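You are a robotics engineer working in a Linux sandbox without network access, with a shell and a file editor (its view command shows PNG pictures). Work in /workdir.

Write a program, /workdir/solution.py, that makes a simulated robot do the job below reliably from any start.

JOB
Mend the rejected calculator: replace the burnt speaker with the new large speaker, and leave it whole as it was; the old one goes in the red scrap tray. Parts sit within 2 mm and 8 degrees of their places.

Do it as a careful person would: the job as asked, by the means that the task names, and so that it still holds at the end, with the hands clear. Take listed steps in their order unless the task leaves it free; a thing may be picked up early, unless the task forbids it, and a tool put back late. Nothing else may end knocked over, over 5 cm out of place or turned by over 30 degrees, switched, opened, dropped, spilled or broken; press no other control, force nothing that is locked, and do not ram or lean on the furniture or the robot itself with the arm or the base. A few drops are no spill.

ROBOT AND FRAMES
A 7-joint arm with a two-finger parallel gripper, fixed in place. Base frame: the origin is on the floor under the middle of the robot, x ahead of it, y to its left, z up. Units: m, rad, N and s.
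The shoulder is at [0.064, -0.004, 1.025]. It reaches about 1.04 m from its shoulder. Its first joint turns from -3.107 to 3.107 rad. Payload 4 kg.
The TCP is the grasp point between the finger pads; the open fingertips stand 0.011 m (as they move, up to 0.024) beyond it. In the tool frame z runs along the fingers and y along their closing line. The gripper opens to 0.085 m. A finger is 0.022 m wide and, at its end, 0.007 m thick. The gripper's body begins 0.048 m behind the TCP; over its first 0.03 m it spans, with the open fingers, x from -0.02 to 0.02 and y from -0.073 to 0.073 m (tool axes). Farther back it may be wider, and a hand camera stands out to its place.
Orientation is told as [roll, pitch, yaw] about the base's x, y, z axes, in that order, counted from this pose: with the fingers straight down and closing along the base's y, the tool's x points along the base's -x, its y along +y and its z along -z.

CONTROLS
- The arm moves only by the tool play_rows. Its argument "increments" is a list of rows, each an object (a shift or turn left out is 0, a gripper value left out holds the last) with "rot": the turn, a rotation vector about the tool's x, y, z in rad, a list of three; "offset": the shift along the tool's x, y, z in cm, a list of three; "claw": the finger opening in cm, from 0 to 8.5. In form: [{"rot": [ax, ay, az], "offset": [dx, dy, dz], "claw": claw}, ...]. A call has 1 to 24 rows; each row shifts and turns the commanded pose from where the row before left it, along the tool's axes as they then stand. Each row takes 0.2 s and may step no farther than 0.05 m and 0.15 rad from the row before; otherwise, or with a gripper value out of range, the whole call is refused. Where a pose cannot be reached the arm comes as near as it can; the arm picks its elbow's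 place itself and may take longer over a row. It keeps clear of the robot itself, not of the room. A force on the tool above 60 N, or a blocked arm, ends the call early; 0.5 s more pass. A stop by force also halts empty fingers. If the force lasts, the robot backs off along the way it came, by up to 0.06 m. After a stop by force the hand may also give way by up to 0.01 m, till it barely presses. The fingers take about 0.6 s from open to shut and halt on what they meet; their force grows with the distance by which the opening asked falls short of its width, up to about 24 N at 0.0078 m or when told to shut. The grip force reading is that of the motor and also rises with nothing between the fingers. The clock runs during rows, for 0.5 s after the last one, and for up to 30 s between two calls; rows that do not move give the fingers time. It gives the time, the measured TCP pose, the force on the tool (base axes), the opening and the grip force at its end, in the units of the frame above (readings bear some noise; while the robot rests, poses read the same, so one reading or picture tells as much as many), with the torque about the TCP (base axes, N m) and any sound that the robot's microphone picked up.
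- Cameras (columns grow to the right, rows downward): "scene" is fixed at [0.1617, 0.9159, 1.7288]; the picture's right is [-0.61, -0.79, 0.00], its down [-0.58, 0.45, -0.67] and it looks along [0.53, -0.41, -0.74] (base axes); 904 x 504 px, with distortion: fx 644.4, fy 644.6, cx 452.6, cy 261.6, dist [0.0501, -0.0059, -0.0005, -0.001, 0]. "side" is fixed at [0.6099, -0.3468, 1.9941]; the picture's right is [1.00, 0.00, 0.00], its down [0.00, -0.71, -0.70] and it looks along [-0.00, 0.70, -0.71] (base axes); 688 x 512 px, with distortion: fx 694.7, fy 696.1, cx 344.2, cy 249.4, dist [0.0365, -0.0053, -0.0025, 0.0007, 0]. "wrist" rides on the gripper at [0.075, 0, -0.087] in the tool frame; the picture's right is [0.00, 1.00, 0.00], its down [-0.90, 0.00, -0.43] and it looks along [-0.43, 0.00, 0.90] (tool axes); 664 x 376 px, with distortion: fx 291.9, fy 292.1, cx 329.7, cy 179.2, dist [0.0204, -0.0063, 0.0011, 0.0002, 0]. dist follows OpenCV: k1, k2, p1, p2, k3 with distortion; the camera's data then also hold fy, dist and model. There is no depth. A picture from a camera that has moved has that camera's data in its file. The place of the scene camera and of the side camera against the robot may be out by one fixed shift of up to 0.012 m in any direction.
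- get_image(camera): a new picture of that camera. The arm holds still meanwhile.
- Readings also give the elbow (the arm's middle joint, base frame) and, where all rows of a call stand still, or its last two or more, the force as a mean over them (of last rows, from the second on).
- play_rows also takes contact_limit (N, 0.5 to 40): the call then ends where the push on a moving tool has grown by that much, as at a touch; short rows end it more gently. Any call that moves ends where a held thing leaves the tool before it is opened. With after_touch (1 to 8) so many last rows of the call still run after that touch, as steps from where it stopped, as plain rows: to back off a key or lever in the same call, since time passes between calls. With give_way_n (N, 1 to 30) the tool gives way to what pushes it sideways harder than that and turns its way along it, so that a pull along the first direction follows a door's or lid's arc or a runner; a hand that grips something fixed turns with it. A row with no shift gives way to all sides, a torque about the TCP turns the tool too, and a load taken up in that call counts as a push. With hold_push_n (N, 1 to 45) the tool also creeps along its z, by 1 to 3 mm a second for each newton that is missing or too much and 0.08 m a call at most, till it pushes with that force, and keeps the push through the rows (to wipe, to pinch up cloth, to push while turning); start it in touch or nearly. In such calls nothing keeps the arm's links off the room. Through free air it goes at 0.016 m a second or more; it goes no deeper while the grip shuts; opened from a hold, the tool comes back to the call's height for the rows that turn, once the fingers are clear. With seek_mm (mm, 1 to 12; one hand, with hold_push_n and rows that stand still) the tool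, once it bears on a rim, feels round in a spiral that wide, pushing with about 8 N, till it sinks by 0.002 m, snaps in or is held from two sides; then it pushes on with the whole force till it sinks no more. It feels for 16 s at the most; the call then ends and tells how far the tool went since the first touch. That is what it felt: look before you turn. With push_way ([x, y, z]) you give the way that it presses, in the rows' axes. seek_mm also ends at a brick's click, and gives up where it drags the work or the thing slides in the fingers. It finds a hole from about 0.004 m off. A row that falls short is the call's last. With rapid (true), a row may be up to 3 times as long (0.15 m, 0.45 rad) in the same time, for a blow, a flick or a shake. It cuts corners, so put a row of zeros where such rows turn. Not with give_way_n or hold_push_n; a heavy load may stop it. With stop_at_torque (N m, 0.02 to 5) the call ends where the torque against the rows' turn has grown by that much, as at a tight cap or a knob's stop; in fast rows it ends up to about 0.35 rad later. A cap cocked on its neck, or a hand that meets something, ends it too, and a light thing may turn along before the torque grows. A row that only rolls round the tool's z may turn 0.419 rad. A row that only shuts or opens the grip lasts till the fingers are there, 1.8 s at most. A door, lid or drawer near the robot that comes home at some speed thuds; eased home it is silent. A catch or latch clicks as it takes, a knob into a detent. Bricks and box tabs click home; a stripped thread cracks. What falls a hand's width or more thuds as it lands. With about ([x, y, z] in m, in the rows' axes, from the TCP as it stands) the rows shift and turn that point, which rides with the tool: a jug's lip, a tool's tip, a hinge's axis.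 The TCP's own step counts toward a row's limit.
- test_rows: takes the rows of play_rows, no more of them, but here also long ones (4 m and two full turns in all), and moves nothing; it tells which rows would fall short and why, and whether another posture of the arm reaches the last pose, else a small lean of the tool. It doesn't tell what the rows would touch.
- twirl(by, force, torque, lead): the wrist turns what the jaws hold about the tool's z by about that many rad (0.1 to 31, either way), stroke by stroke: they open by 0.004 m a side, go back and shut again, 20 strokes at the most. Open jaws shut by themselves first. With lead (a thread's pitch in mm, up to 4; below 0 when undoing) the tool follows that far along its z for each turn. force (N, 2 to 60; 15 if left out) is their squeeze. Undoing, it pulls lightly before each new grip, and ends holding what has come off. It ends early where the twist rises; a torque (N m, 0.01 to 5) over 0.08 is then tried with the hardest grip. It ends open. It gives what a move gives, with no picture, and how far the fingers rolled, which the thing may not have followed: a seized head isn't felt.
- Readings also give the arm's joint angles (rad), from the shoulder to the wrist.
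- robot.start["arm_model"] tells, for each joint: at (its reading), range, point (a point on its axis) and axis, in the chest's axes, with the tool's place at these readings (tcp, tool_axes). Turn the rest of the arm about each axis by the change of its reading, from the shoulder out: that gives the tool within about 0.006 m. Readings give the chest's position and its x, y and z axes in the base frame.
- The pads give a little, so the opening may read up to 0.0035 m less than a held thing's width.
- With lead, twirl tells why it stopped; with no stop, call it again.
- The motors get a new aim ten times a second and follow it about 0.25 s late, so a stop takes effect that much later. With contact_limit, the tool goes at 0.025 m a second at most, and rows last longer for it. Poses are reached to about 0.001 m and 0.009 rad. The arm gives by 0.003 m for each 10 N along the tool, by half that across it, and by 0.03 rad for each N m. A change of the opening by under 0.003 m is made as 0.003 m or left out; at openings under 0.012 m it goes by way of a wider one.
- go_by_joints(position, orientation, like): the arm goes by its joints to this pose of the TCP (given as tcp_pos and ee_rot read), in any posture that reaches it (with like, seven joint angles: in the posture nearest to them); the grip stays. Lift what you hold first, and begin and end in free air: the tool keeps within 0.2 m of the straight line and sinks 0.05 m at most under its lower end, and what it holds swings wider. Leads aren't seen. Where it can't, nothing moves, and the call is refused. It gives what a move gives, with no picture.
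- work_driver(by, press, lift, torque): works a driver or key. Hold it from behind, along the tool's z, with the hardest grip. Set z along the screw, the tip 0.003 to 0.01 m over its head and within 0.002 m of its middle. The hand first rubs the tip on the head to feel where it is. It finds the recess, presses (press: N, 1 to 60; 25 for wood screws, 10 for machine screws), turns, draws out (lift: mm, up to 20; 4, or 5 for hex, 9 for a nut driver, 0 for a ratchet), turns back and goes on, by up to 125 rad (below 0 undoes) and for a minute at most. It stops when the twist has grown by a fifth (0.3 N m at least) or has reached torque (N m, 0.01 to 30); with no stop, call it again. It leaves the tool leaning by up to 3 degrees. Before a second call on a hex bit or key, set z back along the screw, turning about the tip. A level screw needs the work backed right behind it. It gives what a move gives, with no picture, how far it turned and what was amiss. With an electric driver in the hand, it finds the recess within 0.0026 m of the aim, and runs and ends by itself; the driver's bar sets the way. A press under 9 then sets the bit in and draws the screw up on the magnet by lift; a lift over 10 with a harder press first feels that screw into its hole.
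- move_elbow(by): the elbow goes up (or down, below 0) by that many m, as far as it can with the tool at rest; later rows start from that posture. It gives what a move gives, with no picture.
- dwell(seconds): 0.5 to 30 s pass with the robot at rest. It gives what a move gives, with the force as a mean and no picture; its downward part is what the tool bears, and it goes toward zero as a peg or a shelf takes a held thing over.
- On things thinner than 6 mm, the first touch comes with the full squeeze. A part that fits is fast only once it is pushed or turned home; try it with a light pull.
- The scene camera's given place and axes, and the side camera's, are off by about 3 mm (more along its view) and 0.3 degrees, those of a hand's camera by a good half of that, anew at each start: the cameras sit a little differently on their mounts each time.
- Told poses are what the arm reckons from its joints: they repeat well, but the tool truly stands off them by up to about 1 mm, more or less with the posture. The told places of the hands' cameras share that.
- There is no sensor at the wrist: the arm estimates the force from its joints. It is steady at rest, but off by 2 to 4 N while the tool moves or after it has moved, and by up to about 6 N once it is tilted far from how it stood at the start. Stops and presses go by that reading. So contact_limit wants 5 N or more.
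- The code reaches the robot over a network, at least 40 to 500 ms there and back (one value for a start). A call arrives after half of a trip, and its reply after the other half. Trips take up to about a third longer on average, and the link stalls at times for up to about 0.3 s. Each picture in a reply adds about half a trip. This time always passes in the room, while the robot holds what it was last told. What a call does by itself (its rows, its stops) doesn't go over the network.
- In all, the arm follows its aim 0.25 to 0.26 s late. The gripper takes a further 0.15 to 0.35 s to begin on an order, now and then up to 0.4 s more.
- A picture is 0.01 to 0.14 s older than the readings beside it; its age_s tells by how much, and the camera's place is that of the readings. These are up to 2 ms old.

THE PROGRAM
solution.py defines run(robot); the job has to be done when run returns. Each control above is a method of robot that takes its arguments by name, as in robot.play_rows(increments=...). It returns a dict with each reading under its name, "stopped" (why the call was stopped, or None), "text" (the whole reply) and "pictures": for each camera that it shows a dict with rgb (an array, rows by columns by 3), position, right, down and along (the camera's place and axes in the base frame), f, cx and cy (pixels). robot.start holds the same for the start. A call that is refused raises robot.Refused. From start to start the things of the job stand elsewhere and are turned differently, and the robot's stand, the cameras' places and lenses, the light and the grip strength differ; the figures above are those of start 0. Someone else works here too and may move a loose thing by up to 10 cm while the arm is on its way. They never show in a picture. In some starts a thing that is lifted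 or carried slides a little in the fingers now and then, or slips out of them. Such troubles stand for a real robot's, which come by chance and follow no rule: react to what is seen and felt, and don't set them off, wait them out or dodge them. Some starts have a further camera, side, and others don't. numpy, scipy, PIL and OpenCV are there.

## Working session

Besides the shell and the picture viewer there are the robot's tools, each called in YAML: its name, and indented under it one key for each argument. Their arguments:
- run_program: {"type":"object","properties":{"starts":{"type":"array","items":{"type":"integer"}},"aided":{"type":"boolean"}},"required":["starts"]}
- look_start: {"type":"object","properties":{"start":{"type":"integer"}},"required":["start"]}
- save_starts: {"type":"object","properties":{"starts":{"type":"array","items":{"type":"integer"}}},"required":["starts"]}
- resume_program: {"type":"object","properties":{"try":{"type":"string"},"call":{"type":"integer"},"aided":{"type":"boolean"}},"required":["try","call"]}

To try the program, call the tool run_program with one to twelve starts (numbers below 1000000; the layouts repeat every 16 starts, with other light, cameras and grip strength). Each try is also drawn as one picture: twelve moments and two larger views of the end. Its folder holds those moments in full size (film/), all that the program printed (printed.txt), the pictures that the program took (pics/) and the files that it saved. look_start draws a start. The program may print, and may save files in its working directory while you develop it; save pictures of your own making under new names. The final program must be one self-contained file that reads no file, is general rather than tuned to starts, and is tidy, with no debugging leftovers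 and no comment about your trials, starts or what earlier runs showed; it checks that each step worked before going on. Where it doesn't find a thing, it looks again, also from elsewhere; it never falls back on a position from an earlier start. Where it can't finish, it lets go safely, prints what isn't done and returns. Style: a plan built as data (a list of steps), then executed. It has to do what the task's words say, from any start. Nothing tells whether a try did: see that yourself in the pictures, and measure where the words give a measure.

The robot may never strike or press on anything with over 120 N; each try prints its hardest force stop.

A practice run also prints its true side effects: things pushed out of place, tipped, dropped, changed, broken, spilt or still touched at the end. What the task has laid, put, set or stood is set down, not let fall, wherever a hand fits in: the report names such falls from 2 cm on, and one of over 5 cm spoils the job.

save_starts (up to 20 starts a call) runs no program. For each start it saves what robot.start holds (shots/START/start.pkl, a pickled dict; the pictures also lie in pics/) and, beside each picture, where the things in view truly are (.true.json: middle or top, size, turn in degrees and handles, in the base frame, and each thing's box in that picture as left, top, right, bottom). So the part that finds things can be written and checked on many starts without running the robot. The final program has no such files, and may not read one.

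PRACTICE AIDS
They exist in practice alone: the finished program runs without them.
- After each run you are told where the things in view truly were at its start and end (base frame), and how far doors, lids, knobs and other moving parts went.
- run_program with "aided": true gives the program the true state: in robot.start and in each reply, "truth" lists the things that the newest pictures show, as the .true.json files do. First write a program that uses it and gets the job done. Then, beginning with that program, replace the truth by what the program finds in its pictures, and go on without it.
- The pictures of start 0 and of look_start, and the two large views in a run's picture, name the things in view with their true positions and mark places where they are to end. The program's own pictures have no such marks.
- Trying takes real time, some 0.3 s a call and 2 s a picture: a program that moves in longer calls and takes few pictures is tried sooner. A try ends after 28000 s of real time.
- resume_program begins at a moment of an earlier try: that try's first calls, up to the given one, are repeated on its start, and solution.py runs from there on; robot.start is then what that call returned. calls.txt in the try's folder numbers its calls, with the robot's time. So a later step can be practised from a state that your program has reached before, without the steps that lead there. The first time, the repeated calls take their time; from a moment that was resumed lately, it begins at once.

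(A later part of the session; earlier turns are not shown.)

```bash
cd /workdir && ls && ls dev runs && cat dev/aided.py && cat dev/geo.py
```

```text
dev
pics
runs
shots
solution.py
start0
dev:
aided.py
e1.py
e2.py
e3.py
e4.py
e5.py
e6.py
e7.py
e8.py
e9.py
geo.py
mont.py
xlib.py

runs:
002_start0
003_start0
004_start0
005_start0
006_start0
007_start0
008_start0
009_start0
010_start0
011_start0
012_start1
012_start10
012_start11
012_start12
012_start15
012_start7
import numpy as np, pickle
from scipy.spatial.transform import Rotation as Rot
DOWN=np.diag([-1.,1,-1]); UP=np.array([0,0,1.])
SH={'service hatch':'H','rejected calculator':'C','voice board':'B','speaker retainer':'R','burnt speaker':'O','large speaker':'N','scrap tray':'T','red scrap tray':'T'}
def wrap(a): return (a+np.pi)%(2*np.pi)-np.pi
def Rz(a): return Rot.from_rotvec([0,0,a]).as_matrix()
class Arm:
    def __init__(s,robot):
        s.r=robot; s.L=robot.start; s.sh=np.array([0.06,0,1.025]); s.sync(); s.T={}; s.upd(s.L); s.watch='C'; s.n=0
        s.c=np.array(s.T['H']['centre'])*[1,1,0]; s.a=np.radians(-45); s.u=Rz(s.a)[:,0]; s.v=Rz(s.a)[:,1]
    def upd(s,r):
        s.vis=set()
        for t in r.get('truth',[]):
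            if t['name'] in SH: s.T[SH[t['name']]]=t; s.vis.add(SH[t['name']])
    def meas(s): return np.array(s.L['tcp_pos']),Rot.from_euler('xyz',s.L['ee_rot']).as_matrix()@DOWN
    def sync(s): s.p,s.R=s.meas()
    def az(s,p): return np.arctan2(p[1]-s.sh[1],p[0]-s.sh[0])
    def split(s,R):
        M=R@DOWN; ax=np.cross(UP,M[:,2]); n=np.linalg.norm(ax)
        t=ax/n*np.arctan2(n,M[2,2]) if n>1e-9 else np.zeros(3)
        Y=Rot.from_rotvec(-t).as_matrix()@M
        return np.arctan2(Y[1,0],Y[0,0]),t
    def ori(s,yaw,tilt=(0,0,0)): return Rot.from_rotvec(tilt).as_matrix()@Rz(yaw)@DOWN
    def lean(s,p,yaw):
        a=s.az(p); ax=np.array([np.sin(a),-np.cos(a),0])
        for t in np.radians(np.arange(0,45,1.)):
            R=s.ori(yaw,ax*t)
            if np.linalg.norm(p-0.3095*R[:,2]-s.sh)<0.728: break
        return R
    def tr(s):
        o=''
        for k in s.watch:
            if k in s.vis:
                t=s.T[k]; d=np.array(t.get('centre',t.get('top')))-s.c
                o+=f" {k}({d@s.u*1000:.0f},{d@s.v*1000:.0f},{d[2]*1000:.0f},y{t['yaw']+45:.0f},t{t.get('tilt')})"
        return o
    def rep(s,tag):
        L=s.L; s.upd(L); d=np.array(L['tcp_pos'])-s.c; F=np.array(L['contact_force'])
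        ex=[k[:14] for k in L if k.startswith('out of')]
        print(f"{s.n:3d} {L['t']:5.1f} {tag:10s} {d@s.u*1000:6.1f} {d@s.v*1000:6.1f} {d[2]*1000:6.1f} F({F@s.u:.1f},{F@s.v:.1f},{F[2]:.1f}) op {L['opening']*1000:.1f} {L['grasp_force']}",(L['stopped'] or '')[:70],ex or '',L.get('heard',''),s.tr())
    def go(s,p,R=None,claw=None,step=0.04,hold=0,tag='go',**kw):
        p=np.array(p,float); R=s.R if R is None else R
        y0,t0=s.split(s.R); y1,t1=s.split(R)
        q7=s.L['joint angles'][6]; want=wrap(np.pi+y1-s.az(p))-q7+s.az(p)-s.az(s.p)
        dy=want+wrap(y1-y0-want)
        n=max(1,int(np.ceil(max(np.linalg.norm(p-s.p)/step,(abs(dy)+np.linalg.norm(t1-t0))/0.14)-1e-6)))
        rows=[];Rc=s.R;d=(p-s.p)/n
        for i in range(1,n+1):
            Rn=s.ori(y0+dy*i/n,t0+(t1-t0)*i/n)
            row={'rot':list(Rot.from_matrix(Rc.T@Rn).as_rotvec()),'offset':list(Rc.T@d*100)}
            if claw is not None: row['claw']=claw*100
            rows.append(row); Rc=Rn
        rows+=[{'offset':[0,0,0]}]*hold
        for i in range(0,len(rows),24):
            s.L=s.r.play_rows(increments=rows[i:i+24],**kw); s.n+=1
            short=s.L['stopped'] or any(k.startswith('out of') for k in s.L)
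            if short: break
        s.rep(tag)
        if short:
            if 'row\'s line' in (s.L['stopped'] or '') and abs(dy)<0.01:
                e=d/np.linalg.norm(d); s.p=s.p+e*((s.meas()[0]-s.p)@e); s.R=R
            else: s.sync()
        else: s.p,s.R=p,R
        return s.L
    def claw(s,w):
        s.L=s.r.play_rows(increments=[{'claw':w*100}]); s.n+=1; s.rep(f'claw{w*1000:.0f}')
    def pc(s,name,cam='wrist'):
        r=s.r.get_image(camera=cam); s.n+=1; s.upd(r)
        pickle.dump({**r,'reading':{k:v for k,v in s.L.items() if k!='pictures'}},open(name+'.pkl','wb'))
        print(s.n,'pic',name,s.tr())
    def P(s,u,v,z): return s.c+u*s.u+v*s.v+z*UP
    def at(s,k,z): return np.array(s.T[k].get('centre',s.T[k].get('top')))*[1,1,0]+z*UP
class Lost(Exception): pass
PARTS={'H':dict(w=0.012,op=0.028,seat=0.8245,table=0.7885),'B':dict(w=0.016,op=0.028,seat=0.8135,table=0.7875),'R':dict(w=0.028,op=0.039,seat=0.7995,table=0.7855)}
def run(robot):
    x=Arm(robot); a=x.a
    print('start q7',robot.start['joint angles'])
    def held(k):
        if x.L['opening']<0.008 or x.L['stopped'] and 'force' not in x.L['stopped']:
            print(x.L['text']); x.r.dwell(seconds=1); x.n+=1; x.pc('lost_a'); x.pc('lost_s','scene'); x.go(x.p*[1,1,0]+0.88*UP,claw=0.085); x.pc('lost_b'); raise Lost()
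    def lean(p,yaw,**k): return x.go(p,x.lean(p,yaw),**k)
    try:
        lean(x.P(0.02,-0.02,1.0),a); x.pc('s0')
        lean(x.P(-0.2,-0.06,1.0),a); x.pc('s1')
        lean(x.P(0.2,-0.04,1.0),a); x.pc('s2')
        lean(x.P(0,0,0.87),a); x.pc('c0')
        lean(x.P(0,-0.02,0.86),a-np.pi/2); x.pc('c1')
        lean(x.P(0,0,0.87),a-np.pi); x.pc('c2')
        spots={'H':(-0.146,-0.06),'B':(-0.212,-0.066),'R':(-0.264,-0.082)}
        for k in 'HBR':
            p=PARTS[k]; x.watch='C'+k; z=p['seat']
            x.go(x.P(0,0,0.85),x.ori(a),claw=p['op']); x.pc(k+'0')
            x.go(x.P(0,0,z),step=0.01,hold=1); x.claw(0); x.pc(k+'1')
            x.go(x.P(0,0.008,z),step=0.004,tag='side')
            for j in range(2,16,2):
                L=x.go(x.P(0,0.008,z+j/1000),tag='pull')
                if 'heard' in L: break
            x.go(x.P(0,0,z+j/1000)); x.go(x.P(0,0,z+0.03),step=0.01); held(k); x.pc(k+'2')
            if x.T['C']['centre'][2]>0.79: print('CASE CAME'); return
            x.go(x.P(0,0,0.845)); held(k)
            x.go(x.P(*spots[k],0.845),x.ori(a-np.pi/2),step=0.03,tag='carry'); held(k)
            x.go(x.P(*spots[k],p['table']+0.01),step=0.02); held(k); x.pc(k+'3')
            x.go(x.P(*spots[k],p['table']-0.004),step=0.004,tag='set'); 
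            x.go(x.P(*spots[k],x.L['tcp_pos'][2]-0.0005)); x.claw(p['op'])
            x.go(x.P(*spots[k],0.845)); x.pc(k+'4')
        x.watch='CONT'
        x.go(x.P(0,0,0.845),x.ori(a),claw=0.03); x.pc('O0')
        x.go(x.P(0,0,0.7985),step=0.01,hold=1); x.claw(0); x.pc('O1')
        x.go(x.P(0,0,0.845),step=0.015); held('O'); x.pc('O2')
        lean(x.at('T',0.845),a,step=0.03,tag='carry'); held('O'); x.pc('O3')
        p=x.at('T',0.845); lean(p,a); held('O')
        x.go(x.at('T',0.80),step=0.02); held('O'); x.go(x.at('T',0.785),step=0.003,contact_limit=6); x.claw(0.03); x.go(p); x.pc('O4')
        y=a-np.pi/2*(abs((x.at('N',0)-x.c)@x.u)<0.1)
        lean(x.at('N',0.86),y); x.pc('N0')
        x.go(x.at('N',0.825),x.ori(y)); x.pc('N1')
        x.go(x.at('N',0.825)); x.go(x.at('N',0.7885),step=0.01,hold=1); x.claw(0); x.pc('N2')
        x.go(x.p*[1,1,0]+0.845*UP,step=0.02); held('N')
        x.go(x.P(0,0,0.845),x.ori(a),step=0.03,tag='carry'); held('N'); x.go(x.P(0,0,0.812),step=0.015,hold=1); held('N'); x.pc('N3')
        x.go(x.P(0,0,0.7945),step=0.003); x.go(x.P(0,0,x.L['tcp_pos'][2])); x.claw(0.03); x.go(x.P(0,0,0.845)); x.pc('N4')
        for k in 'RBH':
            p=PARTS[k]; x.watch='C'+k; z=p['seat']
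            x.go(x.P(*spots[k],0.845),x.ori(a-np.pi/2),claw=p['op']); x.pc(k+'5')
            x.go(x.at(k,0.82),x.ori(np.radians(x.T[k]['yaw']))); x.pc(k+'6')
            x.go(x.at(k,0.82)); x.go(x.at(k,p['table']),step=0.01,hold=1); x.claw(0)
            x.go(x.p*[1,1,0]+0.845*UP,step=0.02); held(k)
            x.go(x.P(0,0,0.845),x.ori(a),step=0.03,tag='carry'); held(k); x.go(x.P(0,0,z+0.013),step=0.015,hold=1); held(k); x.pc(k+'7')
            x.go(x.P(0,0,z-0.003),step=0.003,tag='insert'); x.pc(k+'8')
            if x.L['tcp_pos'][2]>z+0.0035: print('NOT IN'); return
            for j in range(9,30,3):
                L=x.go(x.P(0,0,z-j/1000),step=0.003,tag='press')
                if 'heard' in L: break
            x.go(x.P(0,0,z),step=0.01); x.claw(p['op']); x.go(x.P(0,0,0.845)); x.pc(k+'9')
        print('DONE')
    except Lost: print('LOST')
import numpy as np, cv2, pickle, json
def project(p,X):
    d=np.asarray(X,float)-p['position']
    z=d@p['along']; x=d@p['right']/z; y=d@p['down']/z
    k1,k2,p1,p2,k3=p.get('dist',[0]*5); r2=x*x+y*y; g=1+r2*(k1+r2*(k2+r2*k3))
    xd=x*g+2*p1*x*y+p2*(r2+2*x*x); yd=y*g+p1*(r2+2*y*y)+2*p2*x*y
    uv=np.stack([p['f']*xd+p['cx'],p.get('fy',p['f'])*yd+p['cy']],-1)
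    uv[(z<0.02)|(r2>3)]=-1000
    return uv
def rect(p,c,yaw,z,ur,vr,res):
    U,V=np.meshgrid(np.arange(ur[0],ur[1],res),np.arange(vr[1],vr[0],-res))
    ca,sa=np.cos(yaw),np.sin(yaw)
    X=np.stack([c[0]+ca*U-sa*V,c[1]+sa*U+ca*V,np.full_like(U,z)],-1)
    uv=project(p,X).astype(np.float32)
    return cv2.remap(np.ascontiguousarray(p['rgb'][:,:,::-1]),uv[...,0],uv[...,1],cv2.INTER_CUBIC),X
def truth(i):
    seen={}
    for c in ('scene','wrist','side'):
        try:
            for th in json.load(open(f'/workdir/shots/{i}/pics/000_{c}.true.json'))['things']: seen[th['name']]=th
        except FileNotFoundError: pass
    return seen
```

```bash
cd /workdir && python3 -c "
import pickle
for i in range(16):
    s=pickle.load(open(f'shots/{i}/start.pkl','rb'))
    print(i, s['tcp_pos'], s['ee_rot'], s['joint angles'], s['elbow'], list(s['pictures'].keys()))
print(s.keys())
print(s['arm_model'])
print(s['text'][:3000])
"; head -30 runs/012_start10/printed.txt
```

```text
0 [0.3408, 0.3087, 1.0903] [0.0, 0.0, 0.002] [0.784, 0.253, -0.061, 1.422, 0.016, 1.466, 2.299] [0.1379, 0.0701, 1.4319] ['scene', 'wrist', 'side']
1 [0.2772, 0.3666, 1.0802] [0.0, 0.0, 0.0] [1.012, 0.276, -0.028, 1.422, 0.007, 1.443, 2.101] [0.125, 0.094, 1.4299] ['scene', 'wrist', 'side']
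2 [0.2063, 0.3139, 1.1042] [0.0, 0.0, 0.0] [1.129, 0.08, 0.0, 1.588, 0.0, 1.473, 2.012] [0.0792, 0.0279, 1.444] ['scene', 'wrist', 'side']
3 [0.2487, 0.3865, 1.0466] [0.002, -0.002, -0.001] [1.108, 0.297, -0.009, 1.501, 0.002, 1.34, 2.025] [0.1199, 0.1081, 1.427] ['scene', 'wrist', 'side']
4 [0.4541, 0.0686, 1.0433] [0.0, 0.002, 0.002] [-0.592, 0.435, -1.124, 1.576, 0.396, 1.386, 2.573] [0.1981, -0.1029, 1.409] ['scene', 'wrist', 'side']
5 [0.0274, 0.4586, 1.0256] [-0.002, 0.0, 0.0] [1.639, 0.38, 0.002, 1.449, 0.0, 1.314, 1.504] [0.0549, 0.1561, 1.4151] ['scene', 'wrist', 'side']
6 [0.2043, 0.4122, 1.0691] [0.0, 0.0, 0.0] [1.208, 0.304, -0.031, 1.419, 0.01, 1.419, 1.901] [0.11, 0.116, 1.4259] ['scene', 'wrist', 'side']
7 [0.4483, 0.1032, 1.0499] [-0.001, -0.002, 0.0] [-0.113, 0.267, -0.485, 1.567, 0.129, 1.337, 2.754] [0.1668, -0.018, 1.4311] ['scene', 'wrist', 'side']
8 [0.4587, 0.0354, 1.1156] [0.002, 0.0, 0.0] [-0.749, 0.571, -1.497, 1.375, 0.574, 1.695, 2.487] [0.215, -0.159, 1.382] ['scene', 'wrist', 'side']
9 [0.3013, 0.3376, 1.1006] [0.0, 0.0, 0.002] [0.965, 0.243, 0.024, 1.401, -0.005, 1.497, 2.203] [0.1218, 0.0799, 1.4329] ['scene', 'wrist', 'side']
10 [0.4572, -0.049, 1.069] [0.0, 0.0, 0.0] [2.096, -0.759, 1.393, 1.564, 0.752, 1.698, 2.492] [0.2121, -0.2409, 1.334] ['scene', 'wrist', 'side']
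11 [0.4048, 0.2176, 1.1095] [0.0, 0.0, 0.002] [0.267, 0.25, -0.394, 1.386, 0.096, 1.524, 2.489] [0.1601, 0.021, 1.433] ['scene', 'wrist', 'side']
12 [0.1464, 0.3464, 1.0915] [0.0, 0.0, 0.0] [1.309, 0.108, -0.016, 1.597, 0.002, 1.436, 1.819] [0.077, 0.0431, 1.443] ['scene', 'wrist', 'side']
13 [0.4288, 0.1655, 1.0737] [0.0, 0.0, -0.002] [0.002, 0.272, -0.555, 1.496, 0.143, 1.415, 2.578] [0.17, -0.006, 1.4311] ['scene', 'wrist', 'side']
14 [0.1322, 0.4142, 1.1189] [-0.002, 0.0, 0.002] [1.463, 0.255, 0.091, 1.326, -0.023, 1.562, 1.77] [0.0769, 0.1049, 1.4318] ['scene', 'wrist', 'side']
15 [0.4601, 0.0066, 1.1178] [0.002, -0.002, -0.002] [2.239, -0.668, 1.421, 1.424, 0.679, 1.775, 2.445] [0.227, -0.1941, 1.3591] ['scene', 'wrist', 'side']
dict_keys(['stopped', 'text', 't', 'tcp_pos', 'ee_rot', 'contact_force', 'moment', 'opening', 'grasp_force', 'joint angles', 'elbow', 'chest position', 'chest axes', 'pictures', 'arm_model'])
{'at': [2.23926, -0.66916, 1.42087, 1.42471, 0.67806, 1.77587, 2.44556], 'range': [[-3.05433, 3.05433], [-2.19911, 2.19911], [-3.05433, 3.05433], [0.03491, 2.53073], [-3.05433, 3.05433], [-2.04204, 2.04204], [-3.05433, 3.05433]], 'point': [[0.06, 0.0, -0.1284], [0.0642, 0.0033, 0.0], [0.1501, -0.0951, 0.165], [0.2272, -0.1942, 0.3339], [0.3801, -0.0604, 0.3808], [0.4596, 0.0061, 0.4026], [0.4598, 0.0064, 0.2351]], 'axis': [[0.0, 0.0, 1.0], [-0.7847, -0.6198, 0.0], [-0.3845, 0.4868, -0.7844], [-0.598, 0.516, 0.6133], [-0.7517, -0.6265, -0.2059], [-0.6401, 0.7683, -0.0007], [-0.0022, -0.0009, 1.0]], 'slides': [False, False, False, False, False, False, False], 'tcp': [0.4601, 0.0066, 0.0931], 'tool_axes': [[-1.0, 0.0014, -0.0022], [0.0014, 1.0, 0.0009], [0.0022, 0.0009, -1.0]]}
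t: 0.0
tcp_pos: [0.4601, 0.0066, 1.1178]
ee_rot: [0.002, -0.002, -0.002]
contact_force: [0.0, 0.0, 0.0]
moment: [0.0, 0.0, 0.0]
opening: 0.0853
grasp_force: 0.1
joint angles: [2.239, -0.668, 1.421, 1.424, 0.679, 1.775, 2.445]
elbow: [0.227, -0.1941, 1.3591]
chest position: [0.0001, -0.0, 1.0248]
chest axes: [[1.0, 0.0, 0.0], [0.0, 1.0, 0.0], [0.0, 0.0, 1.0]]
start q7 [2.096, -0.759, 1.393, 1.564, 0.752, 1.698, 2.492]
  1   3.1 go          133.9 -152.6 1023.9 F(0.2,0.5,-0.6) op 85.2 0.0  ['out of reach, ']   C(0,0,783,y0,t0)
2 pic s0  C(0,0,783,y0,t0)
  3   4.4 go          134.1 -152.7 1023.9 F(0.1,0.6,-0.9) op 85.2 0.0  ['out of reach, ']   C(0,0,783,y0,t0)
4 pic s1  C(0,0,783,y0,t0)
  5   5.8 go          135.8 -150.0 1024.0 F(0.7,1.1,0.6) op 85.2 0.1  ['out of reach, ']   C(0,0,783,y0,t0)
6 pic s2  C(0,0,783,y0,t0)
  7   7.1 go          135.9 -149.2 1023.4 F(-0.9,0.6,0.6) op 85.2 0.0  ['out of reach, ']   C(0,0,783,y0,t0)
8 pic c0  C(0,0,783,y0,t0)
  9   8.5 go          136.1 -147.6 1022.7 F(-0.1,0.3,-1.7) op 85.2 0.1  ['out of reach, ']   C(0,0,783,y0,t0)
10 pic c1  C(0,0,783,y0,t0)
 11   9.8 go          136.0 -146.3 1021.9 F(-0.0,0.4,-1.2) op 85.2 0.1  ['out of reach, ']   C(0,0,783,y0,t0)
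12 pic c2  C(0,0,783,y0,t0)
 13  12.0 go          134.6 -144.8 1018.6 F(-0.5,0.8,0.6) op 28.4 0.0  ['out of reach, ']   C(0,0,783,y0,t0) H(0,0,804,y0,t0)
14 pic H0  C(0,0,783,y0,t0) H(0,0,804,y0,t0)
 15  13.3 go          134.1 -143.1 1017.2 F(1.0,1.6,1.1) op 28.4 0.1  ['out of reach, ']   C(0,0,783,y0,t0) H(0,0,804,y0,t0)
 16  14.7 claw0       133.9 -143.3 1017.2 F(0.9,1.2,-0.4) op 0.0 30.0     C(0,0,783,y0,t0) H(0,0,804,y0,t0)
17 pic H1  C(0,0,783,y0,t0) H(0,0,804,y0,t0)
 18  16.4 side        132.5 -140.4 1012.9 F(1.2,2.1,-0.7) op 0.0 29.7  ['out of reach, ']   C(0,0,783,y0,t0) H(0,0,804,y0,t0)
 19  17.4 pull        132.7 -140.8 1011.8 F(0.7,0.6,0.4) op 0.0 30.2  ['out of reach, ']   C(0,0,783,y0,t0) H(0,0,804,y0,t0)
 20  18.3 pull        132.1 -139.9 1010.8 F(-0.2,1.5,0.0) op 0.0 30.1  ['out of reach, ']   C(0,0,783,y0,t0) H(0,0,804,y0,t0)
 21  19.2 pull        132.0 -139.9 1010.8 F(-0.4,1.5,0.3) op 0.0 29.6  ['out of reach, ']   C(0,0,783,y0,t0) H(0,0,804,y0,t0)
 22  20.2 pull        131.2 -139.2 1009.8 F(1.3,2.0,-0.5) op 0.0 29.2  ['out of reach, ']   C(0,0,783,y0,t0) H(0,0,804,y0,t0)
 23  21.2 pull        131.5 -137.2 1009.0 F(1.3,2.8,-0.3) op 0.0 29.6  ['out of reach, ']   C(0,0,783,y0,t0) H(0,0,804,y0,t0)
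 24  22.2 pull        131.5 -137.1 1007.9 F(-0.1,2.3,-1.1) op 0.0 29.9  ['out of reach, ']   C(0,0,783,y0,t0) H(0,0,804,y0,t0)
 25  23.2 pull        131.7 -135.8 1007.0 F(0.2,2.5,0.5) op 0.0 29.5  ['out of reach, ']   C(0,0,783,y0,t0) H(0,0,804,y0,t0)
 26  24.1 go          131.5 -134.5 1005.9 F(0.1,1.1,-0.8) op 0.0 29.6  ['out of reach, ']   C(0,0,783,y0,t0) H(0,0,804,y0,t0)
 27  25.1 go          131.4 -134.5 1006.1 F(0.4,1.3,-0.6) op 0.0 30.0  ['out of reach, ']   C(0,0,783,y0,t0) H(0,0,804,y0,t0)
t: 25.1
tcp_pos: [0.4958, 0.297, 1.0061]
```

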